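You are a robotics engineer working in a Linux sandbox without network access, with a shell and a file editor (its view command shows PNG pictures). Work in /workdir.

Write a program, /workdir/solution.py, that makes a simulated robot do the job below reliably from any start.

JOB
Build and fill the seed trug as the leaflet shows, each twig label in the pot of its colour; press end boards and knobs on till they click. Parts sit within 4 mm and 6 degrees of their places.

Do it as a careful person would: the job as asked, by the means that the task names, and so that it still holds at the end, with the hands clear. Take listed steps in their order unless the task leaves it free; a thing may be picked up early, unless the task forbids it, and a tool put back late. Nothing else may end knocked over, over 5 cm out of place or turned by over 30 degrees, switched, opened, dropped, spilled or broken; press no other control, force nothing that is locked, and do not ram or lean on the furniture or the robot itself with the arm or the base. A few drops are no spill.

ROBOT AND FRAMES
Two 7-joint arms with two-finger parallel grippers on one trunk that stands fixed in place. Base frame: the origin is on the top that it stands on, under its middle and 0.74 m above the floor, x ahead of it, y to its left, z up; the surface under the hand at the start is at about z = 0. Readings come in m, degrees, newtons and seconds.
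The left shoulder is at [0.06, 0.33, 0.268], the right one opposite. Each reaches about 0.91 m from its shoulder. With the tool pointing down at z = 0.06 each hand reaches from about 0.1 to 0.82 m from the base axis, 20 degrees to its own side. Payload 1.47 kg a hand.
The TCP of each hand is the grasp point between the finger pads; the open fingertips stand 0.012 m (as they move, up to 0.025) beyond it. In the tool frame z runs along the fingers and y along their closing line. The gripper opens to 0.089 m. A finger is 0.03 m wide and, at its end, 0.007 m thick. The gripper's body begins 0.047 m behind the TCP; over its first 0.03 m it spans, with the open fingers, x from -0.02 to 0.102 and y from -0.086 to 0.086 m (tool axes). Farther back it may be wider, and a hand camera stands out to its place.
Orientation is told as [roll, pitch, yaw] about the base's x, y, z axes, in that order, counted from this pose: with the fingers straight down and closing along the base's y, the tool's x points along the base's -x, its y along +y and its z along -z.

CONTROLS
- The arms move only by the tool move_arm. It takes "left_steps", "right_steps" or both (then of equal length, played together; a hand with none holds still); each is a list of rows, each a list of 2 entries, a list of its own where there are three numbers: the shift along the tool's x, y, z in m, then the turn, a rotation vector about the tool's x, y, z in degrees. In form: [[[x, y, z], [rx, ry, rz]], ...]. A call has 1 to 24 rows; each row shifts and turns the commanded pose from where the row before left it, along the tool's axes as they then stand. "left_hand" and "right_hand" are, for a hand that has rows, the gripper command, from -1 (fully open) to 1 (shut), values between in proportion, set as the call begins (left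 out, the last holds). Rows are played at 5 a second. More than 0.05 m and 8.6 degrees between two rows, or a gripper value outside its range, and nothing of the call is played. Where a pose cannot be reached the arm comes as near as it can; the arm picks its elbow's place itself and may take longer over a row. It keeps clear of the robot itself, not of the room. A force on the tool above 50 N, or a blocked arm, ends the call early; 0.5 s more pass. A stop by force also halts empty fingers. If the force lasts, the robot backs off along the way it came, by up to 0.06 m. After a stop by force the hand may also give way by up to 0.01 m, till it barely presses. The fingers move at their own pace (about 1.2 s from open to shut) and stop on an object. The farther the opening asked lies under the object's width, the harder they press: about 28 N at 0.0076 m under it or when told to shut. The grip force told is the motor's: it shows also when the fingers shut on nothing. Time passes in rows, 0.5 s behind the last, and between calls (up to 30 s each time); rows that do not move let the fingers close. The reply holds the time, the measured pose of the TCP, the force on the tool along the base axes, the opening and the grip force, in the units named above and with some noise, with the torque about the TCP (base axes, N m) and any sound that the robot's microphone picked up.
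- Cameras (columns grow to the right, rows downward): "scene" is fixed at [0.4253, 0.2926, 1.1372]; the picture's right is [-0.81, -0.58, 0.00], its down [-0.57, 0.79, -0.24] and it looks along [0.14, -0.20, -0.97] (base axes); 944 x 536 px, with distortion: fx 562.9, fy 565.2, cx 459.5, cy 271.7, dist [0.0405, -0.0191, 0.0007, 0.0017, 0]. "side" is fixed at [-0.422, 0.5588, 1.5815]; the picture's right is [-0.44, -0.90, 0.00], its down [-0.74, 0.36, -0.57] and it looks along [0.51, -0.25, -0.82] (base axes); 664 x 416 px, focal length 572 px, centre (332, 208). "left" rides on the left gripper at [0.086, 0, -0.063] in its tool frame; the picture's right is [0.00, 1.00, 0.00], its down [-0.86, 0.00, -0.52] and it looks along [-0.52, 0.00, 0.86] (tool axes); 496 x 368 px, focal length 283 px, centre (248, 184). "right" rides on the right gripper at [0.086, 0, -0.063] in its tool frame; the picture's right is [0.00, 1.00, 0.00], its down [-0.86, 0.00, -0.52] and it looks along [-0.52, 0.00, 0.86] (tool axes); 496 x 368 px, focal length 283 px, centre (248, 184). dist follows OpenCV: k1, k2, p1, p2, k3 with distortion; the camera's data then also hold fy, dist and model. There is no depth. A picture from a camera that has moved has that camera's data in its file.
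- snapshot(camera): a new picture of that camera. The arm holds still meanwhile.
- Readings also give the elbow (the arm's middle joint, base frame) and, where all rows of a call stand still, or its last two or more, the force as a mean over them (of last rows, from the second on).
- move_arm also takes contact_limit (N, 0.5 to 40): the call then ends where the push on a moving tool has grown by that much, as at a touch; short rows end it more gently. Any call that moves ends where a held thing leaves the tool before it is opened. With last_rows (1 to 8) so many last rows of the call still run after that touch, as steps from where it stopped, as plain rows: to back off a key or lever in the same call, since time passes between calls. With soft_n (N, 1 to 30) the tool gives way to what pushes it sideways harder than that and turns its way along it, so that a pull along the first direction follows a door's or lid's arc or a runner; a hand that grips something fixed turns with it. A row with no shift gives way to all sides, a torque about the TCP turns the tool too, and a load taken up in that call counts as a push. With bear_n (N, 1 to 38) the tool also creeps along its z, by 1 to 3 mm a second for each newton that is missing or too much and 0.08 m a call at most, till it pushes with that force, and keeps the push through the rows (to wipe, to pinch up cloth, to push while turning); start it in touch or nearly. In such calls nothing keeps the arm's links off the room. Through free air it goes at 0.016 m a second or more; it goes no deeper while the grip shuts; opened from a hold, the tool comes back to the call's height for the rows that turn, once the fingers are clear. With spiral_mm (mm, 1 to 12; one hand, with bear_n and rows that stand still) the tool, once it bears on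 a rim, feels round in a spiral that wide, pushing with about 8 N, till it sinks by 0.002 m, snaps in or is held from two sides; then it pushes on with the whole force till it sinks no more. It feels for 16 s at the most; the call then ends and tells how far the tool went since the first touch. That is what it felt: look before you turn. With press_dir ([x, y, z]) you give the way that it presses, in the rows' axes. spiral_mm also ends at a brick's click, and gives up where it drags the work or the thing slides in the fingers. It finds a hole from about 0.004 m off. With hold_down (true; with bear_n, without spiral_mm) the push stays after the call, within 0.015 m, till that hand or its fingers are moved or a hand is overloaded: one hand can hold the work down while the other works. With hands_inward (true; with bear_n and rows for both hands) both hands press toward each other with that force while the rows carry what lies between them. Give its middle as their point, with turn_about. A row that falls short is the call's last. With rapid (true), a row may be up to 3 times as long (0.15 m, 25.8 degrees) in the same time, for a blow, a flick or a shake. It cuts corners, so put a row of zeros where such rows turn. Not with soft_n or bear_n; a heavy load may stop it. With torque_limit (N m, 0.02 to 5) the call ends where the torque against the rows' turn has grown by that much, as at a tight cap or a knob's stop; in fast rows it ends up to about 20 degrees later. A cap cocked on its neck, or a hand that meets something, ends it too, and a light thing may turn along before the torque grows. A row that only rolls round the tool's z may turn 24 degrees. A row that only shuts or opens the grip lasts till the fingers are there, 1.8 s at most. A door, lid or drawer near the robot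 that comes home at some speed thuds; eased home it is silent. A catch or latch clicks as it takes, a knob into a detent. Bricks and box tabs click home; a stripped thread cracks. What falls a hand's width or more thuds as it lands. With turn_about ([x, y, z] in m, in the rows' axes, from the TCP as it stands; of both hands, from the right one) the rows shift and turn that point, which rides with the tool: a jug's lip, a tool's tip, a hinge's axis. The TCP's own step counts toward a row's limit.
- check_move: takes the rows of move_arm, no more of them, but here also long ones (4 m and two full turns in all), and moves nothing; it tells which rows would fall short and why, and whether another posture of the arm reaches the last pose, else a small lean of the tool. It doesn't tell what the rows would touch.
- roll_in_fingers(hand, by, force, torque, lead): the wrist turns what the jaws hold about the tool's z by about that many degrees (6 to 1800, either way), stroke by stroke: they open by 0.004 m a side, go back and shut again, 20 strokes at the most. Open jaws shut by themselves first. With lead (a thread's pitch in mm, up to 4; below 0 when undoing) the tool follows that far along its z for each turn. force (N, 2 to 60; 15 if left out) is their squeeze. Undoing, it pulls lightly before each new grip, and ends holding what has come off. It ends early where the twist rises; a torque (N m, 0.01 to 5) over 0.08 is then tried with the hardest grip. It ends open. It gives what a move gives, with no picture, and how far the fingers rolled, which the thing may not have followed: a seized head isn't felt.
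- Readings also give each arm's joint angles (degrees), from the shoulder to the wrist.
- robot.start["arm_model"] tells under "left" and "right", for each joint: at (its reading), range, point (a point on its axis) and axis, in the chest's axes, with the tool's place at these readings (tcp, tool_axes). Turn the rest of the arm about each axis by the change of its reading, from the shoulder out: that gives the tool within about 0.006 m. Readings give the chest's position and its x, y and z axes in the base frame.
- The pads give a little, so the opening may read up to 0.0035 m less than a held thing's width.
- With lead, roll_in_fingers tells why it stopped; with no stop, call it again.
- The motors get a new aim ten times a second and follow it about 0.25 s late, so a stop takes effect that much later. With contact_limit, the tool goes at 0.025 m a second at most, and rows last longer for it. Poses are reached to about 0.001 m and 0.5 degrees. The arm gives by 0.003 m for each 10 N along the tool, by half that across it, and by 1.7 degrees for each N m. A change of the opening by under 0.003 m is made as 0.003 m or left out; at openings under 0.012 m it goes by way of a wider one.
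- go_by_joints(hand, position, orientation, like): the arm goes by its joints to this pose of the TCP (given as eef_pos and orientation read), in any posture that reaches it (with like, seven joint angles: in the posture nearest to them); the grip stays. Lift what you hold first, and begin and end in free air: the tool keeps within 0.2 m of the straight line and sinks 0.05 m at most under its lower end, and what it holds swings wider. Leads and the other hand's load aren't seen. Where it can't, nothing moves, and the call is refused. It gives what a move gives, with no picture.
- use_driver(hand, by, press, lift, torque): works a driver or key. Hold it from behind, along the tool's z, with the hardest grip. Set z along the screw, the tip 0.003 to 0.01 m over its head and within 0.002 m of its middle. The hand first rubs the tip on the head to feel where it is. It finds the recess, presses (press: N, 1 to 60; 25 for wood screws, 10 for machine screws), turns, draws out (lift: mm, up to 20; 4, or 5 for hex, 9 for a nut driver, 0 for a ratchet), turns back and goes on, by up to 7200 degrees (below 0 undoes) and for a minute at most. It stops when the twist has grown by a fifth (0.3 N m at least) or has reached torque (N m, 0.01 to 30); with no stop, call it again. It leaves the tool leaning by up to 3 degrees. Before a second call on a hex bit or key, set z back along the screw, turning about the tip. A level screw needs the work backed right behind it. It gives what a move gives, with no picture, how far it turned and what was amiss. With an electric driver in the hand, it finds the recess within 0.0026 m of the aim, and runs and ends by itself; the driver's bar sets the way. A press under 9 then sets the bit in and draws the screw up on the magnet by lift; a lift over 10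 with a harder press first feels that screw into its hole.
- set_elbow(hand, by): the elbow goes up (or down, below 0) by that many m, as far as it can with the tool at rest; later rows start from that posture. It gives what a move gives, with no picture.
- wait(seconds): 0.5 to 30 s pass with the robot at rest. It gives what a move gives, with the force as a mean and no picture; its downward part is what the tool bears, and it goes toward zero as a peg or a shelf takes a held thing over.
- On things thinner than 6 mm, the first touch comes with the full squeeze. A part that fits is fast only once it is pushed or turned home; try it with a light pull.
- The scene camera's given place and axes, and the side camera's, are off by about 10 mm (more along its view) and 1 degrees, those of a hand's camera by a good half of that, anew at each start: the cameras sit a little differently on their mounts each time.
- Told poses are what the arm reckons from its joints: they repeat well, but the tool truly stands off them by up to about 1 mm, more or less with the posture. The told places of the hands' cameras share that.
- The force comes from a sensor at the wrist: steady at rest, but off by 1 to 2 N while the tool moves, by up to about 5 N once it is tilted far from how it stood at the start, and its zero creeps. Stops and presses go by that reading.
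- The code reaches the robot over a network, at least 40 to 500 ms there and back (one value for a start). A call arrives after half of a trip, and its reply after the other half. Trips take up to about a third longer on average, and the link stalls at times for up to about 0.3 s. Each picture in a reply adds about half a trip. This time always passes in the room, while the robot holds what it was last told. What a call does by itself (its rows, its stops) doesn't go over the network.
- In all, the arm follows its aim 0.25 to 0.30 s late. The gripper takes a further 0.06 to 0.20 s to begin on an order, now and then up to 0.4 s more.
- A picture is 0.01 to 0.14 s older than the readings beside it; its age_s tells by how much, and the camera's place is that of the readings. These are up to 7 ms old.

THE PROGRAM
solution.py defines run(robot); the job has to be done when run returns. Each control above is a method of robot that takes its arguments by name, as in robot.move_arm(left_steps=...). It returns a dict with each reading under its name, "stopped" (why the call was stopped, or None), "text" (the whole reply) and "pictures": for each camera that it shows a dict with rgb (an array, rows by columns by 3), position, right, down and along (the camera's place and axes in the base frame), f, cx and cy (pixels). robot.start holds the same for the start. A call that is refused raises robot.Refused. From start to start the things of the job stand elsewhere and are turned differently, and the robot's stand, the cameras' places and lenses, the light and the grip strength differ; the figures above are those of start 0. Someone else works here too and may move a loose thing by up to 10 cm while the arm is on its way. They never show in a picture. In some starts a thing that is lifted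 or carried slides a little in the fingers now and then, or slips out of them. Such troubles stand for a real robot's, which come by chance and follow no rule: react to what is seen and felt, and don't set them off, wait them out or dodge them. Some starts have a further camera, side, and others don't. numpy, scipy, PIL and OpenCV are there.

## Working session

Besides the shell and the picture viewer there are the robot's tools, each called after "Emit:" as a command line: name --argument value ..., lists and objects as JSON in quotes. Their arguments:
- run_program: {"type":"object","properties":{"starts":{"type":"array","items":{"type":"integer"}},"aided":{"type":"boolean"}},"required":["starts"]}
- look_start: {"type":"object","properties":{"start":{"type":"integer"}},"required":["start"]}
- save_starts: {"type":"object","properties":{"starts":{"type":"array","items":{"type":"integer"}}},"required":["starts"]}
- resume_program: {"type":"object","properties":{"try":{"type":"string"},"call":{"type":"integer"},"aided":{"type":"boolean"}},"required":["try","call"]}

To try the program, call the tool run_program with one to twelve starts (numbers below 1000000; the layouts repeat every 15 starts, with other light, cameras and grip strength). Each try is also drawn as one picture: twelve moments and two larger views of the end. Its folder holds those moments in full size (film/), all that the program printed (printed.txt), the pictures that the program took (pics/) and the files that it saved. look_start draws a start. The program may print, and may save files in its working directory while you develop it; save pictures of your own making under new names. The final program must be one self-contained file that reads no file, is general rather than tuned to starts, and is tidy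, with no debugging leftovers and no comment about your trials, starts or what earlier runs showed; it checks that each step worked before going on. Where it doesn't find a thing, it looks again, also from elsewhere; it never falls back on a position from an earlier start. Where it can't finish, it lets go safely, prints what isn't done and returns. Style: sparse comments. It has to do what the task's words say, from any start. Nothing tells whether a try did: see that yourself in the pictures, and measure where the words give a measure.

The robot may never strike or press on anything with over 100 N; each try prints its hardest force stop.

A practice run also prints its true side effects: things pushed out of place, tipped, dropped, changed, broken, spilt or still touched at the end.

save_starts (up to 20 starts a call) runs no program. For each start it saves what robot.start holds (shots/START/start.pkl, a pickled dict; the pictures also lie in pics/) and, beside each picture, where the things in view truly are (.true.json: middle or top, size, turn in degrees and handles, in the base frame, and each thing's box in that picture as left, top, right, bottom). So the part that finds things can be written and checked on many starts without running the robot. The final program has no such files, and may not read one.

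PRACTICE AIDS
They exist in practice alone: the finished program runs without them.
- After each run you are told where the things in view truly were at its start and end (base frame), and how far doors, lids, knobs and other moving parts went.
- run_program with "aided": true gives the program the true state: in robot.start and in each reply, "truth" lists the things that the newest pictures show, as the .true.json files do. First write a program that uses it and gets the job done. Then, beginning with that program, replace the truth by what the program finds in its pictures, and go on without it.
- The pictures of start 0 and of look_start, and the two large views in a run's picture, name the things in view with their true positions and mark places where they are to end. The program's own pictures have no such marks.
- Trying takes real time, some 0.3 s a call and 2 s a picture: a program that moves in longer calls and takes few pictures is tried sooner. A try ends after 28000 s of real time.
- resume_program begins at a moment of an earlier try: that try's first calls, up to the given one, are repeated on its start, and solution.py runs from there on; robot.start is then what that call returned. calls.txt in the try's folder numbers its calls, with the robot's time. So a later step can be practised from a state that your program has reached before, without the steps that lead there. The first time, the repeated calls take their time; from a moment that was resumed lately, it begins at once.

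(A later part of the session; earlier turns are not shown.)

```bash
cd /workdir && cat src/40_sight.py src/50_hand.py
```

```text
# ---------------------------------------------------------------- seeing

TABLE = ((-0.14, 1.1), (-0.46, 0.46))
RESTING = np.array([0.02, 0.02, 0.0002, 0.001, 0.001, 0.2])
NUDGED = np.array([0.003, 0.003, 0.0002, 0.001, 0.001, 0.03])
MOUNTING = np.array([0.008, 0.008, 0.012, 0.017, 0.017, 0.017])
POSTURE = np.array([0.0006, 0.0006, 0.0006, 0.0015, 0.0015, 0.0015])
SETTLED = np.array([0.003, 0.003, 0.003, 0.06, 0.06, 0.06])
GRIPPED = np.array([0.004, 0.0005, 0.004, 0.004, 0.06, 0.004])


def ramp(values, zero, one):
    return np.clip((values - zero) / (one - zero), 0, 1)


def blurred(image, size):
    return cv2.blur(image.astype(np.float32), (size, size))


def grid(xs, ys, step):
    x, y = np.meshgrid(np.arange(*xs, step), np.arange(*ys, step))
    return np.stack([x.ravel(), y.ravel(), np.zeros(x.size)], 1)


class Camera:
    """What is learned about a camera: how it sits on its mount, and how it shows the table's blue."""

    def __init__(self):
        self.pose = np.eye(4)
        self.table = None


class View:
    """One picture, with the robot's body as it stood then."""

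    def __init__(self, picture, camera, body):
        self.camera, self.body, self.nudge = camera, body, np.eye(4)
        self.told = shift(*picture["position"])
        axes = np.transpose([picture["right"], picture["down"], picture["along"]])
        self.told[:3, :3] = Rotation.from_matrix(axes).as_matrix()
        self.lens = np.array([[picture["f"], 0, picture["cx"] - 0.5],
                              [0, picture.get("fy", picture["f"]), picture["cy"] - 0.5], [0, 0, 1]])
        rgb = np.asarray(picture["rgb"], np.float32)
        self.size = np.array(rgb.shape[1::-1])
        if "dist" in picture:
            maps = cv2.initUndistortRectifyMap(self.lens, np.array(picture["dist"], float), None, self.lens,
                                               tuple(self.size), cv2.CV_32FC1)
            rgb = cv2.remap(rgb, *maps, cv2.INTER_CUBIC, borderMode=cv2.BORDER_REPLICATE).clip(0, 255)
        self.rgb = rgb
        logs = np.log(cv2.GaussianBlur(rgb, (0, 0), 0.8) + 2)
        if camera.table is None:
            spots = grid((0.15, 0.85), (-0.3, 0.3), 0.01)
            colours = self.read(logs, self.project(spots[self.frames(spots)]))
            blue = colours[:, 2] - colours[:, 0]
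            camera.table = np.median(colours[blue > np.percentile(blue, 80) - 0.15], 0)
        self.logs = logs - camera.table
        self.surfaces = self.sort_surfaces()

    def sort_surfaces(self):
        r, g, b = self.logs.transpose(2, 0, 1)
        red, warm, light = r - g, r - b, (r + g + b) / 3
        timber = ramp(warm, 0.55, 0.7) * ramp(red, 0.1, 0.2) * ramp(red, 1.0, 0.8)
        other = ramp(np.hypot(red, b - g), 0.12, 0.25)
        other = np.maximum(other, ramp(light, -0.7, -1.0))
        pale = ramp(warm, 0.25, 0.38) * ramp(warm, 0.78, 0.65) * ramp(light, -1.0, -0.7) * ramp(red, 0.05, 0.14)
        ink = (cv2.dilate(light, np.ones((7, 7))) - light > 0.5) & (cv2.dilate(pale, np.ones((7, 7))) > 0.5)
        printed = ramp(blurred(ink, 25), 0.03, 0.1) * ramp(blurred(other < 0.25, 25), 0.3, 0.15)
        layers = [0 * r, other, other, timber, pale,
                  ramp(g - (r + b) / 2, 0.09, 0.15) * ramp(red, 0.2, 0.1),
                  timber * ramp(light, 0.0, -0.2), ramp(red, 0.6, 0.8) * ramp(b - g, 0.25, 0.1),
                  ramp(warm, 0.15, 0.4) * ramp(light, -0.35, -0.65) * ramp(red, 0.95, 0.7) * ramp(red, -0.1, 0.1),
                  ramp(blurred(printed, 70), 0.5, 0.7)]
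        for paint in PAINTS.values():
            likeness = (red + 1j * (b - g)) / complex(*paint)
            depth = ramp(abs(likeness), 0.45, 0.65) * ramp(abs(likeness), 2.0, 1.6)
            layers.append(depth * ramp(abs(np.angle(likeness)) * min(np.hypot(*paint) + 0.15, 1), 0.42, 0.25))
        return np.array([(255 * layer).astype(np.uint8) for layer in layers])

    @property
    def pose(self):
        return self.told @ self.camera.pose @ self.nudge

    @property
    def eye(self):
        return self.pose[:3, 3]

    def project(self, points):
        rays = apply(inverse(self.pose), points) @ self.lens.T
        return rays[..., :2] / np.maximum(rays[..., 2:], 1e-3)

    def frames(self, points, margin=4):
        pixels = self.project(points)
        ahead = apply(inverse(self.pose), points)[..., 2] > 0.02
        return ahead & ((pixels > margin) & (pixels < self.size - 1 - margin)).all(-1)

    @staticmethod
    def read(image, pixels):
        x, y = np.rint(pixels).astype(int).T
        return image[y.clip(0, image.shape[0] - 1), x.clip(0, image.shape[1] - 1)]

    def free_of(self, boxes):
        """A mask of the pixels that these boxes do not cover."""
        mask = np.ones(self.size[::-1], np.uint8)
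        corners = boxes.corners()
        ahead = apply(inverse(self.pose), corners)[..., 2] > 0.004
        for pixels, keep in zip(self.project(corners), ahead):
            if keep.sum() > 2:
                cv2.fillConvexPoly(mask, cv2.convexHull(pixels[keep].clip(-20000, 20000).astype(np.int32)), 0)
        mask[[0, -1]] = mask[:, [0, -1]] = 0
        return mask

    def outline(self, shape, poses, mask, samples):
        """For each pose, at how many samples the shape's colour ends on its outline, and out of how many."""
        edges = shape.edges[shape.edges["surface"] > 0][:samples]
        relative = (inverse(self.pose) @ poses).astype(np.float32)
        eyes = -(relative[:, None, :3, 3] @ relative[:, :3, :3])[:, 0]
        first, second = (eyes @ face.T > (face * edges["point"]).sum(1) for face in edges["faces"].transpose(1, 0, 2))
        pose, sample = np.nonzero(first != second)
        cameras = (self.lens.astype(np.float32) @ relative[:, :3])[pose]
        shown, free = [], 1
        for offset in (-edges["depth"][:, None], np.maximum(edges["depth"][:, None], 0.005)):
            points = np.c_[edges["point"] + edges["out"] * offset, np.ones(len(edges))].astype(np.float32)
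            rays = np.einsum("nij,nj->in", cameras, points[sample])
            x, y = (rays[:2] / np.maximum(rays[2], 1e-4) + 0.5).clip(0, self.size[:, None] - 1).astype(int)
            shown.append(self.surfaces[edges["surface"][sample], y, x] / 255)
            free = free * mask[y, x]
        found = np.bincount(pose, free * shown[0] * (1 - 0.8 * shown[1]), len(poses))
        return found, np.bincount(pose, 0.35 + 0.65 * free, len(poses))

    def find(self, shape, rest, covered, around=None, within=0.14):
        """Where the shape shows best, resting on the table as `rest` does, and how well."""
        mask = self.free_of(self.body + covered)
        step = 0.006 if shape.name == LEAFLET.name else 0.004
        spots = grid(*TABLE, step) if around is None else grid(*np.add.outer(around[:2], (-within, within)), step)
        heart = apply(rest, shape.heart)
        hearts = spots + heart * UP
        pixels = self.project(hearts)
        standing = lean_of(rest) < 1
        shows = self.read(self.surfaces[shape.heart_surface if standing else SURFACES.index("any")], pixels) > 70
        spots = spots[self.frames(hearts) & shows & (self.read(mask, pixels) > 0)]
        centred = shift(-heart[0], -heart[1]) @ rest
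        turn_step = np.degrees(1.7 * step / max(shape.radius, 0 if standing else 0.045))
        yaws = np.arange(0, (shape.repeat if standing else 360) or 1, turn_step)
        turned = np.array([turn("z", yaw) @ centred for yaw in yaws])
        if shape.name == LEAFLET.name and len(spots):
            turned = turned[turned[:, :3, :3] @ LEAFLET_FACE[:3, 2] @ unit(self.eye - np.median(spots, 0)) > 0.5]

        def spread(some, scale):
            turns = CHANCE.normal(size=(len(some), 1)) * np.radians(turn_step) * scale * 0.6 * (len(yaws) > 1)
            some[:, :3, :3] = Rotation.from_rotvec(turns * UP).as_matrix() @ some[:, :3, :3]
            some[:, :2, 3] += CHANCE.normal(size=(len(some), 2)) * step * scale * 0.6
            return some

        return best_pose({self: mask}, shape, turned, spots, spread)

    def visible_edges(self, thing, others):
        """The thing's edge samples that show in this view, and which of them lie on its outline."""
        edges = placed(thing.edges(), thing.pose)
        sight = unit(self.eye - edges["point"])
        facing = np.einsum("nij,nj->ni", edges["faces"], sight) > 0
        outline = facing[:, 0] != facing[:, 1]
        keep = (outline | (facing[:, 0] & edges["sharp"])) & self.frames(edges["point"], 6)
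        keep &= (abs((sight * edges["along"]).sum(1)) < 0.95) & (edges["surface"] != SURFACES.index("soil"))
        edges, outline, sight = edges[keep], outline[keep], sight[keep]
        lifted = edges["point"] + 0.3 * MM * edges["out"] + MM * sight
        keep = ~(thing.solid() + others + self.body).hide(self.eye, lifted)
        return edges[keep], outline[keep]

    def tint(self, thing, others):
        """The colour of the thing's paint as (weight, red, blue), if it shows."""
        points = apply(thing.pose, PAINTED[thing.shape])
        points = points[self.frames(points)]
        points = points[~(others + self.body).hide(self.eye, points)]
        if len(points) < len(PAINTED[thing.shape]) / 3:
            return []
        r, g, b = self.read(self.logs, self.project(points)).T
        return [(len(points) / np.linalg.norm(points[0] - self.eye) ** 4, np.median(r - g), np.median(b - g))]

    def bare_table(self):
        """Spots on the table, and how far round each of them it shows bare."""
        spots = grid(*TABLE, 0.005)
        bare = (self.read(self.surfaces[SURFACES.index("any")], self.project(spots)) < 60) & self.frames(spots)
        bare = np.pad(bare.reshape(len(np.unique(spots[:, 1])), -1).astype(np.uint8), 1)
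        return spots, 0.005 * cv2.distanceTransform(cv2.medianBlur(bare, 3), cv2.DIST_L2, 5)[1:-1, 1:-1].ravel()

    def match(self, edges, outline, reach):
        """Where the picture has an edge within reach of each sample: pixels, normals and weights."""
        pixels = self.project(edges["point"])
        along = unit(self.project(edges["point"] + MM * edges["along"]) - pixels)
        normals = along[:, ::-1] * [-1, 1]
        outward = self.project(edges["point"] + MM * edges["out"]) - pixels
        normals *= np.where((outward * normals).sum(1) < 0, -1, 1)[:, None]
        offsets = np.arange(-reach - 2, reach + 2.01, 0.5)
        line = pixels[:, None] + normals[:, None] * offsets[:, None]
        profile = np.mean([cv2.remap(self.rgb, (line + along[:, None] * k).astype(np.float32), None, cv2.INTER_CUBIC,
                                     borderMode=cv2.BORDER_REPLICATE) for k in (-1, 0, 1)], 0)
        slope = np.linalg.norm(profile[:, 4:-2] - profile[:, 2:-4], axis=2)
        strength = slope[:, 1:-1] / (25 + profile[:, 4:-4].mean(2))
        peaks = (slope[:, 1:-1] >= slope[:, 2:]) & (slope[:, 1:-1] > slope[:, :-2])
        x, y = np.rint(line).clip(0, self.size - 1).astype(int).transpose(2, 0, 1)
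        own = self.surfaces[edges["surface"][:, None], y, x] / 255
        fits = 0.15 + (own[:, :-8] - own[:, 8:]).clip(0) * outline[:, None]
        scores = np.sqrt(strength) * peaks * fits * np.exp(-(offsets[4:-4] / reach) ** 2)
        rows, best = np.arange(len(edges)), scores.argmax(1)
        a, b, c = (slope[rows, best + k] for k in range(3))
        found = offsets[4:-4][best] + (0.25 * (a - c) / (a - 2 * b + c - 1e-9)).clip(-0.5, 0.5)
        weights = ramp(strength[rows, best], 0.04, 0.25) * peaks[rows, best]
        return pixels + normals * found[:, None], normals, weights


def outline_scores(masks, shape, poses, samples):
    """How well the shape's outline shows at each pose, in the free parts of the views."""
    parts = np.array_split(poses, len(poses) * samples // 100000 + 1)
    found, count = np.sum([np.hstack([view.outline(shape, part, mask, samples) for part in parts])
                           for view, mask in masks.items()], 0)
    return found / (count + 1)


def best_pose(masks, shape, turned, shifts, spread):
    """The pose, near one of the turned poses after one of the shifts, at which the outline shows best, and how well."""
    if not len(turned) or not len(shifts):
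        return None, 0.0

    def scores(some, samples):
        return outline_scores(masks, shape, some, samples)

    def best(some, samples, keep):
        return some[np.argsort(-scores(some, samples))[:keep]]

    def moved(poses, by):
        poses[..., :3, 3] += by
        return poses

    total = (shape.edges["surface"] > 0).sum()
    samples = min(total, max(24, total // 12, 1500000 // len(turned) // len(shifts)))
    rough = np.array([scores(moved(np.tile(pose, (len(shifts), 1, 1)), shifts), samples) for pose in turned])
    i, j = np.unravel_index(np.argsort(-rough, None)[:4000], rough.shape)
    poses = best(moved(turned[i], shifts[j]), min(total, max(300, total // 3)), 60)
    for scale, keep in ((1.0, 20), (0.6, 8), (0.3, 1)):
        poses = best(np.concatenate([poses, spread(np.repeat(poses, 400 // len(poses), 0), scale)]), total, keep)
    return poses[0], scores(poses, total)[0]


def solids(things, but=None):
    return join([thing.solid().grown(MM) for thing in things if thing is not but])


def leverage(frame, points, pulls):
    pulls = pulls @ frame[:3, :3]
    return np.c_[pulls, np.cross(apply(inverse(frame), points), pulls)]


def fit(views, slack, things, reaches=(4, 3, 2, 1.5), cameras=(), axes=None):
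    """Moves each thing in `slack`, within its slack, till the edges of it and its load lie on those in the views.

    The listed cameras are set right on their mounts as well. The slack counts along the base's axes, or in the
    frames in `axes`. Returns the standard deviations that remain for each thing.
    """
    unknowns = [*slack, *cameras, *views]
    place = {unknown: slice(6 * k, 6 * k + 6) for k, unknown in enumerate(unknowns)}
    stiffness = np.concatenate([*slack.values(), *[MOUNTING] * len(cameras), *[POSTURE] * len(views)]) ** -2.0
    moved = np.concatenate([np.zeros(6 * len(slack)), *[untwist(camera.pose) for camera in cameras],
                            *[untwist(view.nudge) for view in views]])

    def frame_of(thing):
        return (axes or {}).get(thing, shift(*apply(thing.pose, thing.shape.heart)))

    owners = {part: thing for thing in sorted(slack, key=lambda t: -len(t.with_load())) for part in thing.with_load()}
    for reach in reaches:
        matches = []
        for part, owner in owners.items():
            others = solids(things, part)
            for view in views:
                edges, outline = view.visible_edges(part, others)
                use = outline | (reach < 5)
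                if use.sum() > 2:
                    found = view.match(edges[use], outline[use], reach)
                    matches.append((view, part, owner, apply(inverse(part.pose), edges["point"][use]), *found))
        for _ in range(4):
            normal, pull = np.diag(stiffness), -stiffness * moved
< truncated lines 281-418 >
...eturn GRIPPED * [1, 1, 1, 1, min(size / 0.06, 1) ** 2, 1]

    def grasp_as_held(self):
        grasp = copy.copy(self.grasp)
        grasp.pose = inverse(self.grip)
        return grasp

    def square_grip(self):
        """The flat pads leave a part only a slide along them and a turn about their closing line."""
        self.grip = twist(untwist(self.grip @ self.grasp.pose) * SLIDING) @ inverse(self.grasp.pose)
        self.held.move(self.pose @ self.grip)

    def oddness(self, poses):
        """How many samples of its outline have to speak for each of these poses of the held part, to be believed."""
        pads = self.pose @ shift(z=0.012)
        changes = poses @ inverse(self.pose @ self.grip) @ pads - pads
        aside, drop = np.linalg.norm(changes[:, :2, 3], axis=1), abs(changes[:, 2, 3])
        return 800 * aside + 150 * drop + 25 * np.linalg.norm(changes[:, :3, 0], axis=1)

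    def likely_slides(self, views, samples):
        """The poses to which the held part may have slid in the fingers that fit the views best."""
        pads = self.pose @ shift(z=0.012)
        down = unit(-UP @ pads[:3, :3] * [1, 0, 1])
        moves = np.array([[*(down * drop + np.cross(down, [0, aside, 0])), 0, np.radians(angle), 0]
                          for drop in np.arange(-0.009, 0.042, 0.0015) for aside in (0, -0.003, 0.003, -0.007, 0.007)
                          for angle in (0, -3, 3, -6, 6, -10, 10, *range(-45, -10, 5), *range(15, 50, 5))])
        poses = pads @ twist(moves) @ inverse(pads) @ self.pose @ self.grip
        masks = {view: view.free_of(view.body) for view in views}
        scores = samples * outline_scores(masks, self.held.whole(), poses, 400) - self.oddness(poses)
        chosen = []
        for k in np.argsort(-scores)[:200]:
            if all(abs((moves[k] - moves[other]) / GRIPPED).max() > 0.9 for other in chosen):
                chosen.append(k)
        return poses[chosen[:3]]

    def sight_load(self, views):
        """Measures in the views how the part sits in the fingers."""
        thing, things = self.held, self.bench.things

        def fitted(pose):
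            thing.move(pose)
            fit(views, {thing: self.grip_slack()}, things, (6, 4, 2.5, 1.5), axes={thing: self.pose})
            return thing.pose, *support(views, [thing], things)

        self.square_grip()
        tries = [fitted(thing.pose)]
        samples = max(tries[0][2], 15)
        if tries[0][1] < 0.9:
            tries += [fitted(pose) for pose in self.likely_slides(views, samples)]
        poses, shares, _ = map(np.array, zip(*tries))
        thing.move(poses[np.argmax(samples * shares - self.oddness(poses))])
        self.grip = inverse(self.pose) @ thing.pose

    def call(self, method, **arguments):
        try:
            self.bench.state = getattr(self.bench.robot, method)(**arguments)
        except self.bench.robot.Refused as refusal:
            raise Barred(f"the {self.name} arm refused a move: {refusal}") from None
        self.bench.clicks += "snap" in self.bench.state["text"]
        for hand in self.bench.hands:
            hand.mind_load(hand is self and "left the tool" in (self.bench.state["stopped"] or ""))
        return self.bench.state["stopped"]

    def mind_load(self, gone):
        if self.held:
            self.held.move(self.pose @ self.grip)
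            if gone or self.opening < self.held_width - 0.004:
                thing, self.held = self.held, None
                self.bench.lose(thing)
                raise Trouble(f"the {thing} slipped out of the {self.name} hand")

    def play(self, rows, opening=None, **options):
        if opening is not None:
            options[f"{self.name}_hand"] = float(np.clip(1 - 2 * opening / FULL_OPENING, -1, 1))
        return self.call("move_arm", **{f"{self.name}_steps": rows}, **options)

    def rows_through(self, poses):
        steps = [untwist(inverse(a) @ b) for a, b in zip([self.pose, *poses], poses)]
        return [[step[:3].tolist(), np.degrees(step[3:]).tolist()] for step in steps]

    def follow(self, poses, **options):
        """Leads the tool through the poses; returns why it stopped early, if it did."""
        for part in np.array_split(poses, -(-len(poses) // 22)):
            stopped = self.play(self.rows_through(part) + [STILL] * 2, **options)
            if stopped:
                return stopped
        return None

    def glide(self, goal, step=0.015, **options):
        return self.follow(straight(self.pose, goal, step), **options)

    def is_at(self, goal, within=0.003):
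        return apart(self.pose, goal) < within and angle_between(self.pose, goal) < within * 600

    def arrive(self, goal, within=0.002):
        """Takes up what is left of the way to the goal."""
        for _ in range(2):
            if self.is_at(goal, within) or not self.is_at(goal, 0.025) or self.glide(goal, contact_limit=4):
                break
        if not self.is_at(goal):
            raise Barred(f"the {self.name} arm fell short")

    def bear(self, force, spiral=0):
        """Presses straight down with this force, giving way sideways or else feeling round in a spiral."""
        self.play([STILL] * 8, bear_n=force, press_dir=(-UP @ self.pose[:3, :3]).tolist(),
                  **({"spiral_mm": spiral} if spiral else {"soft_n": 1.5}))

    def set_opening(self, opening):
        if abs(opening - self.opening) > 0.002:
            self.play([STILL], opening)

    def arm_room(self, postures, obstacles, most=0.05):
        """The gap between the arm's links and the obstacles; the shoulder counts once the tall leaflet is found."""
        links = self.arm.links(postures)[0 if self.bench.all_of(LEAFLET) else 1:]
        return np.min([np.minimum(link.gaps(obstacles, most), link.bottom()).reshape(len(postures), -1).min(1)
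                       for link in links], 0)

    def robot_room(self, postures, tool, other):
        """The gap between this arm with its tool and the rest of the robot, at each posture."""
        own = gaps_at(tool, self.arm.tool(postures), MAST + other + self.arm.column + self.arm.crown, 0.06)
        return np.minimum(own, self.arm_room(postures, MAST + other, 0.06) + 0.02)

    def lifted(self, near, free):
        """Free ways up from this posture, drawn aside where need be, and back along the tool."""
        pose = self.arm.tool(near)[0]
        outward = unit((pose[:3, 3] - self.arm.shoulder) * [1, 1, 0])
        asides = [outward * pull for pull in (0, -0.03, -0.07, -0.12, -0.2, -0.3, 0.05, 0.12)]
        asides += [apply(turn("z", yaw), outward * 0.09) for yaw in (150, 210, 110, 250, 60, 300)]
        groups = [[shift(*(aside + UP * height)) @ pose for aside in asides] for height in (0.04, 0.09, 0.16, 0.24, 0.34)]
        groups += [[pose @ shift(z=-back)] for back in (0.08, 0.16) if lean_of(pose) < 165]
        ways = [[near]]
        for joints, fine in (self.arm.solve(group, near) for group in groups):
            further = (way + [posture] for posture in joints[fine & (abs(joints[:, 6] - near[6]) < 90)]
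                       for way in (ways[0], ways[-1]) if free(way[-1], posture))
            ways.extend(itertools.islice(further, 1))
        return ways

    def between(self, start, goal):
        """Postures close together on the joints' direct way."""
        poses = self.arm.tool(np.linspace(start, goal, 7))
        pace = max(apart(a, b) + angle_between(a, b) / 400 for a, b in zip(poses, poses[1:]))
        return np.linspace(start, goal, 3 + int(6 * pace / 0.02))

    def ways(self, start, goal, free):
        """Lists of postures to go by, from the most direct to ever wider detours."""
        yield [start, goal]
        ups, downs = self.lifted(start, free), self.lifted(goal, free)
        pairs = [(ups[i], downs[j]) for i, j in sorted(itertools.product(range(len(ups)), range(len(downs))), key=sum)]
        for up, down in pairs:
            yield up + down[::-1]
        for up, down in pairs:
            yield up + [np.r_[way[-1][0], self.aloft[1:6], way[-1][6]] for way in (up, down)] + down[::-1]

    def explore(self, start, goal, clear):
        """Grows a tree of random moves from either end till the two meet; returns the way, or None."""
        def grow(tree, toward):
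            path = min(tree, key=lambda path: np.linalg.norm((path[-1] - toward) * LEVERS))
            postures = self.between(path[-1], toward)
            count = np.logical_and.accumulate(clear(postures)).sum()
            if count == len(postures) or count > 3:
                tree.append(path + [toward if count == len(postures) else postures[count * 2 // 3]])
                return tree[-1]
            return path

        trees = [[start]], [[goal]]
        for turn_of in range(400):
            own, other = trees[turn_of % 2], trees[1 - turn_of % 2]
            toward = own[CHANCE.integers(len(own))][-1] + CHANCE.normal(size=7) * CHANCE.choice([3, 8, 20]) / LEVERS
            if CHANCE.random() < 0.3:
                toward[:6] = self.aloft[:6] + CHANCE.normal(size=6) * [50, 10, 0, 10, 20, 20]
            toward[2] *= 0.2
            path = grow(own, toward.clip(*self.arm.limits.T))
            back = grow(other, path[-1])
            if back[-1] is path[-1]:
                return (path + back[-2::-1])[::-1 if turn_of % 2 else 1]
        return None

    def route(self, goal, thorough):
        """Postures to go by on a free way to the goal posture, or None."""
        start = self.joints
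        tool, obstacles, other = self.tool_boxes(), self.bench.obstacles(self.held), self.other.body()
        ends = self.arm.tool([start, goal])

        def gaps(postures):
            poses = self.arm.tool(postures)
            return np.array([room(tool, poses, Boxes(), 1.0), room(tool, poses, obstacles),
                             self.arm_room(postures, obstacles), self.robot_room(postures, tool, other)])

        at_ends, verdicts = gaps(np.array([start, goal])), {}

        def clear(postures, berth):
            """The gaps asked for grow from what there is at either end."""
            poses = self.arm.tool(postures)
            away = (np.linalg.norm(poses[:, None, :3, 3] - ends[:, :3, 3], axis=2)
                    + 0.06 * np.linalg.norm(poses[:, None, :3, :3] - ends[:, :3, :3], axis=(2, 3)))
            grown = at_ends[:, None] - 0.004 + np.multiply.outer([0.3, 0.15, 0.07, 0.07], (away - 0.04).clip(0))
            return (gaps(postures) > np.minimum(grown.min(2), [[0.07], [berth], [berth], [min(berth, 0.025)]])).all(0)

        def free(a, b, berth):
            key = (frozenset((a.tobytes(), b.tobytes())), berth)
            if key not in verdicts:
                verdicts[key] = clear(self.between(a, b), berth).all()
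            return verdicts[key]

        usual, least = self.bench.berth, self.bench.berth * 0.6
        for berth, tries in ((0.045, 20), (usual, None), (least, None if thorough else 0)):
            ways = self.ways(start, goal, functools.partial(free, berth=min(berth, usual)))
            for way in itertools.islice(ways, tries):
                legs = list(zip(way, way[1:]))
                if all(free(*leg, berth) for leg in (legs[-1], *legs[:-1])):
                    return way[1:]
        path = self.explore(start, goal, functools.partial(clear, berth=least)) if thorough else None
        if not path:
            return None
        way = [0]
        while way[-1] < len(path) - 1:
            here = way[-1]
            further = (k for k in range(len(path) - 1, here + 1, -1) if free(path[here], path[k], least))
            way.append(next(further, here + 1))
        return [path[k] for k in way[1:]]

    def repose(self, joints):
        """Goes to a posture by the joints, which keeps the elbow up."""
        pose = self.arm.tool(joints)[0] @ inverse(FINGERS_DOWN)
        return self.call("go_by_joints", hand=self.name, position=pose[:3, 3].tolist(), like=joints.tolist(),
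                         orientation=Rotation.from_matrix(pose[:3, :3]).as_euler("xyz", degrees=True).tolist())

    def swing(self, goal):
        """Takes the joints' direct way to a posture, in stretches that are nearly straight."""
        postures = self.between(self.joints, goal)
        poses = self.arm.tool(postures)
        points = poses[:, :3, 3]
        bulge = np.linalg.norm(np.cross(points - points[0], unit(points[-1] - points[0])), axis=1).max()
        if bulge > 0.13 or points[:, 2].min() < points[[0, -1], 2].min() - 0.03:
            self.swing(postures.mean(0))
            self.swing(goal)
        elif abs(goal - self.joints).max() > 12 or not self.is_at(poses[-1]):
            try:
                stopped = self.repose(goal)
            except Barred:
                stopped = self.follow(poses[1:])
            if stopped:
                raise Trouble(f"the {self.name} arm was stopped on its way: {stopped}")

    def go(self, joints, make_room=True, thorough=True):
        """Goes to a posture by a free way; the other arm makes room if it has to."""
        self.withdraw()
        other = self.other
        movable = make_room and not other.held and not other.is_parked()
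        blocked = movable and self.robot_room(joints[None], self.tool_boxes(), other.body())[0] < 0.02
        way = None if blocked else self.route(joints, thorough and not movable)
        if way is None and movable:
            try:
                other.go(other.parked, False)
            except Barred:
                self.go(self.parked, False)
                other.go(other.parked, False)
            way = self.route(joints, thorough)
        if way is None:
            raise Barred(f"no free way for the {self.name} arm")
        for posture in way:
            self.swing(posture)

    def travel(self, joints, thorough=True):
        try:
            self.go(joints, thorough=thorough)
            self.arrive(self.arm.tool(joints)[0])
        except Trouble as trouble:
            if thorough or not isinstance(trouble, Barred):
                self.failed.append(joints)
            raise

    def dislike(self, joints):
        """A cost for postures like those that did not work out."""
        return sum(3.0 * ramp(abs(joints - failed).max(-1), span, 0) for failed in self.failed for span in (4, 6, 30))

    def approach(self, stand):
        """Goes to above a stand, and notes the height at which the hand is in the clear there."""
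        self.travel(stand.joints_above)
        self.way_out = stand.above[2, 3]

    def withdraw(self):
        """Rises straight out of the spot where the hand has worked."""
        rise = 0.0 if self.way_out is None else self.way_out - self.pose[2, 3]
        if rise > 0.003 and self.glide(raised(self.pose, rise), 0.01):
            raise Trouble(f"the {self.name} hand is caught")
        self.way_out = None

    def is_parked(self):
        return self.is_at(self.arm.tool(self.parked)[0], 0.02)

    def park(self):
        if not self.is_parked():
            self.go(self.parked)
```

```bash
cd /workdir && sed -n 275,324p src/40_sight.py; sed -n 1,100p src/50_hand.py
```

```text
                use = outline | (reach < 5)
                if use.sum() > 2:
                    found = view.match(edges[use], outline[use], reach)
                    matches.append((view, part, owner, apply(inverse(part.pose), edges["point"][use]), *found))
        for _ in range(4):
            normal, pull = np.diag(stiffness), -stiffness * moved
            for view, part, owner, local, pixels, normals, weights in matches:
                points = apply(part.pose, local)
                here, seen = view.project(points), apply(inverse(view.pose), points)
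                misses = ((pixels - here) * normals).sum(1)
                pulls = np.c_[normals * view.lens[0, 0], -((here - view.lens[:2, 2]) * normals).sum(1)] / seen[:, 2:]
                pulls = pulls @ view.pose[:3, :3].T
                rows = {owner: leverage(frame_of(owner), points, pulls), view: -leverage(view.pose, points, pulls)}
                if view.camera in cameras:
                    rows[view.camera] = rows[view]
                weights = weights / (1 + (misses / (0.3 * reach)) ** 2) ** 2 / 0.7 ** 2
                index = np.r_[tuple(place[unknown] for unknown in rows)]
                jacobian = np.hstack(list(rows.values()))
                normal[np.ix_(index, index)] += jacobian.T * weights @ jacobian
                pull[index] += jacobian.T @ (weights * misses)
            step = np.linalg.solve(normal, pull)
            moved += step
            poses = {part: frame_of(owner) @ twist(step[place[owner]]) @ inverse(frame_of(owner)) @ part.pose
                     for part, owner in owners.items()}
            for part, pose in poses.items():
                part.pose = pose
            for camera in cameras:
                camera.pose = camera.pose @ twist(step[place[camera]])
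            for view in views:
                view.nudge = view.nudge @ twist(step[place[view]])
    deviations = np.sqrt(np.diag(np.linalg.inv(normal)))
    return {thing: deviations[place[thing]] for thing in slack}


def support(views, parts, things):
    """The share of the parts' outlines that the views bear out, and the number of samples that this rests on."""
    hits = []
    for part, view in itertools.product(parts, views):
        edges, outline = view.visible_edges(part, solids(things, part))
        edges = edges[outline & (edges["surface"] > 0)]
        if len(edges):
            near = max(1.2, 1.1 * MM * view.lens[0, 0] / apart(view.pose, part.pose))
            pixels, normals, weights = view.match(edges, np.ones(len(edges), bool), np.ceil(2 * near))
            misses = abs(((pixels - view.project(edges["point"])) * normals).sum(1))
            x, y = np.rint(pixels - 2 * normals).clip(0, view.size - 1).astype(int).T
            hits.append((misses < near) & (weights > 0.15) & (view.surfaces[edges["surface"], y, x] > 60))
    hits = np.concatenate([[], *hits])
    return (hits.mean() if len(hits) else 0.0), len(hits)


# ---------------------------------------------------------------- moving

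STILL = [[0.0, 0.0, 0.0], [0.0, 0.0, 0.0]]
ROW_SHIFT, ROW_TURN = 0.04, 8.0
SLIDING = np.array([1, 0, 1, 0, 1, 0])
LEVERS = np.array([1.0, 1.0, 0.7, 0.8, 0.4, 0.5, 0.25])


class Barred(Trouble):
    """An arm cannot get to where it was sent."""


def eased(rows):
    """Fractions along a stretch that would take this many rows at full speed, with a soft start and end."""
    steps = np.arange(int(np.ceil(rows + 1.2)))
    speed = np.minimum(1, (np.minimum(steps, steps[::-1]) + 0.6) / 1.8)
    return np.cumsum(speed) / speed.sum()


def straight(start, goal, step):
    way = untwist(inverse(start) @ goal)
    rows = max(apart(start, goal) / step, angle_between(start, goal) / ROW_TURN * ROW_SHIFT / 2 / step)
    return [start @ twist(way * part) for part in eased(rows)]


def gaps_at(boxes, poses, obstacles, most):
    """For each pose, the gap between the boxes there and the obstacles."""
    return boxes.at(poses).gaps(obstacles, most).reshape(-1, len(boxes)).min(1)


def room(boxes, poses, obstacles, most=0.05):
    """The same, with the table as a further obstacle."""
    return np.minimum(gaps_at(boxes, poses, obstacles, most), boxes.at(poses).bottom().reshape(-1, len(boxes)).min(1))


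class Hand:
    """One arm with its gripper and camera."""

    def __init__(self, bench, name):
        self.bench, self.name, self.camera = bench, name, Camera()
        self.arm = Arm(bench.state["arm_model"][name], bench.state["chest position"])
        self.held, self.grasp, self.grip, self.held_width = None, None, None, 0.0
        self.way_out, self.failed = None, []
        side = np.sign(self.arm.shoulder[1])
        self.aloft = np.array([self.arm.sign * side * 66.0, -25, 0, 111, 0, 94, 0])
        self.parked = np.array([self.arm.sign * side * 66.0, -6, 0, 114, 0, 82, 0])

    def reading(self, key):
        return np.array(self.bench.state[f"{self.name}_{key}"], float)

    @property
    def other(self):
        return next(hand for hand in self.bench.hands if hand is not self)

    @property
    def pose(self):
        pose = shift(*self.reading("eef_pos"))
        pose[:3, :3] = Rotation.from_euler("xyz", self.reading("orientation"), degrees=True).as_matrix()
        return pose @ FINGERS_DOWN

    @property
    def joints(self):
        return self.reading("joint angles")

    @property
    def opening(self):
        return float(self.reading("grip_width"))

    def body(self, joints=None):
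        pose = self.pose if joints is None else self.arm.tool(joints)
        links = self.arm.links(self.joints if joints is None else joints)
        return join([*links, self.arm.column, hand_boxes(self.opening).at(pose)])

    def body_to_stay(self):
        """Its body where it stands if it holds something, else where it would wait."""
        return self.body(None if self.held else self.parked)

    def tool_boxes(self):
        boxes = hand_boxes(self.opening)
        if self.held:
            sunk = inverse(self.pose) @ raised(self.held.pose, -0.02)
            boxes += self.held.shape.boxes.at([self.grip, sunk])
        return boxes

    def take(self, thing, grasp):
        thing.rest_on(None)
        self.held, self.grasp, self.held_width = thing, grasp, self.opening
        self.grip = inverse(self.pose) @ thing.pose @ grasp.entry @ inverse(grasp.pose)
        self.square_grip()

    def grip_slack(self):
        """How far the held part may sit off its grip; the turn of a small one is too hard to see."""
        size = np.ptp(self.held.shape.edges["point"], axis=0).max()
        return GRIPPED * [1, 1, 1, 1, min(size / 0.06, 1) ** 2, 1]

    def grasp_as_held(self):
        grasp = copy.copy(self.grasp)
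        grasp.pose = inverse(self.grip)
        return grasp
```

```bash
cd /workdir && cat src/60_bench.py
```

```text
# ---------------------------------------------------------------- knowing where things are

NEEDED = {FLOOR: 1, LEAFLET: 1, PLATE: 1, END_RACK: 1, SLAT_RACK: 1, HANDLE: 1, HOLDER: 1, POT: 6, KNOB: 2}
TALL = {LEAFLET: 265, END_RACK: 155, HOLDER: 95}


def nearest_turn(pose, shape, like):
    """Of the poses at which the shape looks the same, the one turned least from `like`."""
    rest = pose[:3, :3].T @ like[:3, :3]
    yaw = np.degrees(np.arctan2(rest[1, 0] - rest[0, 1], rest[0, 0] + rest[1, 1]))
    return pose @ turn("z", shape.repeat * round(yaw / shape.repeat) if shape.repeat else yaw)


def camera_poses(target, distances, heights):
    """Tool poses from all round that have the target a little above the middle of the hand camera's picture."""
    return np.array([flat(*target, bearing) @ turn("y", 270 - height) @ turn("z", roll)
                     @ shift(z=-distance) @ turn("x", -9) @ inverse(LENS)
                     for bearing in range(0, 360, 15) for height in heights for roll in (90, -90)
                     for distance in distances])


class Bench:
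    """The table with all that is on it, the cameras and the hands."""

    def __init__(self, robot):
        self.robot, self.state = robot, robot.start
        self.hands = [Hand(self, name) for name in HANDS]
        self.scene = Camera()
        self.things, self.lost = [], []
        self.berth, self.clicks = 0.045, 0

    def all_of(self, shape):
        return [thing for thing in self.things if thing.shape is shape]

    def taken(self, *but):
        return join([thing.boxes() for thing in self.things if thing not in but])

    def obstacles(self, *but):
        """The room that things take, and all the room that one not yet found might take."""
        heights = [TALL.get(shape, 50) for shape in self.missing()]
        heights += [max(50, thing.whole().boxes.corners()[..., 2].max() / MM) for thing in self.lost]
        return self.taken(*but) + WALLS + (block(*np.ravel(TABLE) / MM, 0, max(heights)) if heights else Boxes())

    def body(self):
        return join([MAST, *[hand.body() for hand in self.hands]])

    def picture(self, hand=None):
        name = hand.name if hand else "scene"
        picture = self.robot.snapshot(camera=name)["pictures"][name]
        if not hand:
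            return View(picture, self.scene, self.body().grown(0.01))
        return View(picture, hand.camera, join([MAST, hand.arm.column, hand.other.body(),
                                                finger_boxes(hand.opening).at(hand.pose)]).grown(1.2 * MM))

    def viewpoints(self, hand, points, distances, heights, merit, others, but):
        """Postures from which the hand's camera sees the points, as (merit, hand, joints), the best first."""
        poses = camera_poses((points.min(0) + points.max(0)) / 2, distances, heights)
        poses = np.concatenate([poses, [hand.pose]])
        joints, fine = hand.arm.solve(poses)
        tool, obstacles = hand.tool_boxes(), self.obstacles(hand.held)
        fine &= joints[:, 3] > 45
        fine[fine] = room(tool, poses[fine], obstacles) >= self.berth
        poses, joints = poses[fine], joints[fine]
        if not len(poses):
            return []
        elbow_room = hand.robot_room(joints, tool, others)
        fine = (hand.arm_room(joints, obstacles) >= self.berth) & (elbow_room > 0.035)
        lenses = poses @ LENS
        seen = (points - lenses[:, None, :3, 3]) @ lenses[:, :3, :3]
        across, down = seen[..., 0] / seen[..., 2], seen[..., 1] / seen[..., 2]
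        framed = (seen[..., 2] > 0.05) & (abs(across) < 0.8) & (down > -0.58) & (down < 0.55)
        framed &= (down < 0.12) | (abs(across) < 0.33)
        worth = framed * (0.2 / np.maximum(seen[..., 2], 0.15)) ** 0.5
        way = abs(joints - hand.joints).max(1)
        bonus = merit(lenses) * (1 - way / 1200) * np.where(way < 25, 1.1, 1.0) * (0.7 + 5 * elbow_room)
        bonus /= 1 + hand.dislike(joints)
        hiding = solids([thing for thing in self.things if thing not in but]) + others + MAST
        likely = [k for k in np.argsort(-worth.mean(1) * bonus) if fine[k]][:150]
        scores = {k: (worth[k] * ~hiding.hide(lenses[k, :3, 3], points)).mean() * bonus[k] for k in likely}
        chosen = []
        for k in sorted(scores, key=lambda k: -scores[k]):
            if scores[k] > 0.02 and all(abs(joints[k] - joints[other]).max() > 35 for other in chosen):
                chosen.append(k)
        return [(scores[k], hand, joints[k]) for k in chosen[:5]]

    def go_to_look(self, viewpoints):
        """Brings a hand to the best of the viewpoints that it can get to; returns that hand, or None."""
        viewpoints = sorted(viewpoints, key=lambda viewpoint: -viewpoint[0])
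        for k, (_, hand, joints) in enumerate(viewpoints + viewpoints[:2]):
            with contextlib.suppress(Barred):
                hand.withdraw()
                hand.set_opening(FULL_OPENING)
                hand.travel(joints, thorough=k >= len(viewpoints))
                return hand
        return None

    def look_at(self, points, distances=(0.24, 0.32, 0.42), heights=(45, 60, 75), merit=lambda lenses: 1.0,
                hands=None, but=()):
        """A picture of the points by the free hand that sees them best."""
        hand = self.go_to_look([
            viewpoint for hand in hands or self.hands if not hand.held
            for viewpoint in self.viewpoints(hand, points, distances, heights, merit, hand.other.body_to_stay(), but)])
        if not hand:
            raise Barred("no place to look from")
        return self.picture(hand)

    def sweep(self, order):
        """Pictures of one patch of the table after another, from above and then from lower down."""
        patch = grid((-0.12, 0.13), (-0.12, 0.13), 0.04) + 0.02 * UP
        for heights in ((65, 80, 90), (40, 55)):
            for points in sorted((centre + patch for centre in grid((0.15, 0.9), (-0.25, 0.26), 0.24)), key=order):
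                with contextlib.suppress(Barred):
                    yield self.look_at(points, (0.3, 0.38, 0.48), heights)

    def place_by_sight(self, thing, views, slack=RESTING):
        """Fits a thing and its load to the views: True if they bear it out, False if not, None if it hardly shows."""
        before = thing.pose
        if support(views, thing.with_load(), self.things)[1] < 12:
            return None
        fit(views, {thing: slack}, self.things, (6, 4, 2.5, 1.5))
        if support(views, thing.with_load(), self.things)[0] > 0.5:
            return True
        thing.move(before)
        return False

    def find_again(self, thing, views, near=True):
        """Searches the views for a thing that no longer stands where it did."""
        before = thing.pose
        covered = self.taken(*thing.with_load())
        rest = turn("z", -yaw_of(before)) @ shift(*-before[:2, 3]) @ before
        for view in views:
            pose, score = view.find(thing.whole(), rest, covered, before[:3, 3] if near else None)
            if score > 0.5:
                thing.move(nearest_turn(pose, thing.shape, before))
                if self.place_by_sight(thing, views):
                    return True
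                thing.move(before)
        return False

    def notice(self, views):
        """Brings what is believed up to date with the views; returns the things that they bear out."""
        seen = []
        for thing in self.things:
            if not thing.carrier and all(hand.held is not thing for hand in self.hands):
                before, distance = thing.pose, min(apart(view.pose, thing.pose) for view in views)
                there = self.place_by_sight(thing, views, NUDGED)
                if there or (there is False and self.find_again(thing, views)):
                    seen += thing.with_load()
                    if distance > thing.seen_from + 0.05 and apart(before, thing.pose) < 0.005:
                        thing.move(before)
                    else:
                        thing.seen_from = distance
        for thing in seen:
            if thing.shape in PAINTED:
                thing.tints += [tint for view in views for tint in view.tint(thing, solids(self.things, thing))]
        return seen

    def take_stock(self, view, shapes=NEEDED):
        """Adds the things that are still missing and show in the view."""
        for shape in shapes:
            while shape in self.missing():
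                rest = shift(z=PLATE_STAND if shape is PLATE else 0)
                thing = Thing(shape, rest)
                for part, place in STOCK.get(shape, []):
                    Thing(part, place, thing)
                pose, score = view.find(thing.whole(), rest, self.taken().grown(2 * MM))
                if score < (0.72 if shape.radius < 0.05 or shape is HANDLE else 0.5):
                    break
                thing.move(pose)
                self.things += thing.with_load()

    def missing(self):
        return [shape for shape, count in NEEDED.items() if len(self.all_of(shape)) < count]

    def forget(self, thing):
        self.things = [other for other in self.things if other not in thing.with_load()]

    def lose(self, thing):
        thing.rest_on(None)
        self.forget(thing)
        self.lost.append(thing)

    def free_seats(self, shape):
        return [(rack, seat) for rack in self.things for part, seat in STOCK.get(rack.shape, [])
                if part is shape and all(apart(rack.pose @ seat, thing.pose) > 0.015 for thing in rack.load)]

    def spot(self, thing, view, around, seats):
        """The likeliest poses for a lost thing in the view, as (score, pose, carrier)."""
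        shape, covered = thing.whole(), self.taken()
        found = [(*view.find(shape, rest, covered, around)[::-1], None) for rest in RESTS.get(thing.shape, [np.eye(4)])]
        mask = view.free_of(view.body)
        for carrier, seat in self.free_seats(thing.shape) + seats:
            hits, count = view.outline(shape, (carrier.pose @ seat)[None], mask, 400)
            found.append((hits[0] / (count[0] + 1) + 0.2, carrier.pose @ seat, carrier))
        return sorted((one for one in found if one[0] > 0.45), key=lambda one: -one[0])

    def bears_out(self, thing, view):
        """Takes a second picture from another side; True if both show the thing about where it is believed to be."""
        def aside(lenses):
            return 0.3 + ramp(unit(lenses[:, :3, 3] - heart) @ unit(view.eye - heart), 0.97, 0.75)

        heart = apply(thing.pose, thing.shape.heart)
        fit([view], {thing: RESTING}, self.things, (6, 4, 2.5))
        if support([view], thing.with_load(), self.things)[0] < 0.45:
            return False
        views = [view, self.look_at(outline_points(thing), (0.2, 0.26, 0.34), merit=aside, but=thing.with_load())]
        fit(views, {thing: SETTLED}, self.things, (8, 6, 4, 2.5, 1.5))
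        return all(support([one], thing.with_load(), self.things)[0] > 0.5 for one in views)

    def locate(self, thing, seats):
        """Searches for a lost thing in every way in which it can lie, first round where it was last."""
        before = thing.pose
        last = apply(before, thing.shape.heart) * [1, 1, 0]

        def looks():
            for heights in ((75, 90), (50, 65)):
                with contextlib.suppress(Barred):
                    patch = last + grid((-0.1, 0.11), (-0.1, 0.11), 0.04) + 0.02 * UP
                    yield self.look_at(patch, (0.26, 0.32, 0.4), heights), last
            for view in self.sweep(lambda points: np.linalg.norm(points.mean(0) - last)):
                yield view, None

        for view, around in looks():
            self.notice([view])
            for _, pose, carrier in self.spot(thing, view, around, seats)[:2]:
                thing.move(nearest_turn(pose, thing.shape, before))
                self.things += thing.with_load()
                self.lost.remove(thing)
                found = False
                try:
                    found = self.bears_out(thing, view)
                finally:
                    if not found:
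                        thing.move(before)
                        self.lose(thing)
                if found:
                    return thing.rest_on(carrier)
        raise Trouble(f"the {thing} was not found")

    def make_sure_of(self, shape):
        """Finds a large thing anew with a hand's camera, first where it is believed to be."""
        guesses = self.all_of(shape)
        for guess in guesses:
            self.forget(guess)

        def looks():
            for guess in guesses:
                front = guess.pose[:3, :3] @ (LEAFLET_FACE[:3, 2] if shape is LEAFLET else UP)
                with contextlib.suppress(Barred):
                    yield self.look_at(outline_points(guess), (0.38, 0.46, 0.54), (45, 60, 75),
                                       lambda lenses: ramp(-lenses[:, :3, 2] @ front, 0.4, 0.9))
            yield from self.sweep(lambda points: abs(points[:, 0].mean() - 0.5))

        for view in looks():
            self.take_stock(view, [shape])
            if self.all_of(shape):
                return
        raise Trouble(f"the {shape.name} was not found")

    def register(self, view, anchor):
        """Nudges a view whose camera is not yet set right till the anchor shows where it is believed to be."""
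        def spread(some, scale):
            return some @ twist(CHANCE.normal(size=(len(some), 6)) * MOUNTING * scale / 2)

        sharp = anchor.whole()
        sharp.edges["depth"][::2] /= 3
        turned = np.array([anchor.pose @ turn("z", yaw) for yaw in range(-6, 7, 3)])
        shifts = np.concatenate([grid((-0.06, 0.06), (-0.06, 0.06), 0.007) + z * UP for z in np.linspace(-0.04, 0.04, 9)])
        seen = Thing(anchor.shape, best_pose({view: view.free_of(view.body)}, sharp, turned, shifts, spread)[0])
        fit([view], {seen: 2 * MOUNTING}, [seen], (8, 6, 4, 3, 2))
        view.nudge = view.nudge @ inverse(view.pose) @ anchor.pose @ inverse(seen.pose) @ view.pose
        return support([view], [anchor], [anchor])[0] > 0.6

    def calibrate(self, overview):
        """Sets the cameras right on their mounts by looking at the floor from several sides."""
        floor = self.all_of(FLOOR)[0]
        views = []
        for hand in self.hands:
            own = []

            def novelty(lenses):
                likeness = [np.einsum("nij,ij->n", lenses[:, :3, :3], view.told[:3, :3]) for view in own]
                return 3.2 - np.max(likeness, 0).clip(0.3) if own else 1.0

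            for _ in range(3):
                own.append(self.look_at(outline_points(floor), (0.27, 0.34, 0.42), (50, 65, 80), novelty, [hand], [floor]))
            views += own
        views = [view for view in [*views, overview] if self.register(view, floor)]
        cameras = [hand.camera for hand in self.hands]
        fit(views, {floor: RESTING * 2}, [floor], (2, 6, 4, 3, 2, 1.5), cameras + [self.scene])
        good = [view for view in views if support([view], [floor], [floor])[0] > 0.6
                and abs(untwist(view.nudge) / POSTURE).max() < 5]
        return views if all(sum(view.camera is camera for view in good) == 3 for camera in cameras) else None

    def adjust(self, views):
        """Refines the cameras' mounts and all places together."""
        fit(views, {thing: RESTING for thing in self.things if not thing.carrier}, self.things, (6, 6, 4, 3, 2, 1.5),
            [hand.camera for hand in self.hands] + [self.scene])

    def survey(self):
        """Finds every part, first in the scene camera's picture and then with the hands' cameras."""
        for hand in self.hands:
            hand.glide(raised(hand.pose, max(0.4 - hand.pose[2, 3], 0.01)), 0.03)
            hand.repose(hand.aloft)
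            hand.repose(hand.parked)
        overview = self.picture()
        self.take_stock(overview)
        self.make_sure_of(LEAFLET)
        for attempt in range(3):
            if attempt or not self.all_of(FLOOR):
                self.make_sure_of(FLOOR)
            views = self.calibrate(overview)
            if views:
                break
            for hand in self.hands:
                hand.park()
            overview = self.picture()
        else:
            raise Trouble("the cameras could not be set right on the floor")
        self.things = self.all_of(FLOOR) + self.all_of(LEAFLET)
        for view in reversed(views):
            self.take_stock(view)
        self.adjust(views)
        self.berth = 0.02
        seen = [thing for view in views[:-1] for thing in self.notice([view])]

        def well_seen(points):
            hiding = solids(self.things)
            return np.any([view.frames(points, 15) & ~(hiding + view.body).hide(view.eye, points) for view in views], 0)

        sweep = self.sweep(lambda points: well_seen(points).mean())
        for _ in range(50):
            unseen = [thing for thing in self.things if thing not in seen or (thing.shape in PAINTED and not thing.tints)]
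            if unseen:
                thing = unseen[0].carrier or unseen[0]
                view = self.look_at(outline_points(*thing.with_load()), but=thing.with_load())
                seen += self.notice([view])
                if thing not in seen:
                    self.forget(thing)
            elif self.missing():
                view = next(sweep, None)
                if not view:
                    break
                seen += self.notice([view])
            else:
                self.adjust(views)
                return self.name_colours()
            self.take_stock(view)
            views.append(view)
        raise Trouble("not found: " + ", ".join(shape.name for shape in self.missing()))

    def name_colours(self):
        for shape in PAINTED:
            things = self.all_of(shape)
            tints = [np.average([t[1:] for t in thing.tints], 0, [t[0] for t in thing.tints]) for thing in things]
            misses = np.linalg.norm(np.array(tints)[:, None] - list(PAINTS.values()), axis=2)
            for k, paint in zip(*linear_sum_assignment(misses ** 2)):
                things[k].colour = list(PAINTS)[paint]


def outline_points(*things):
    return np.concatenate([apply(thing.pose, thing.shape.edges["point"][:90 // len(things)]) for thing in things])
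```

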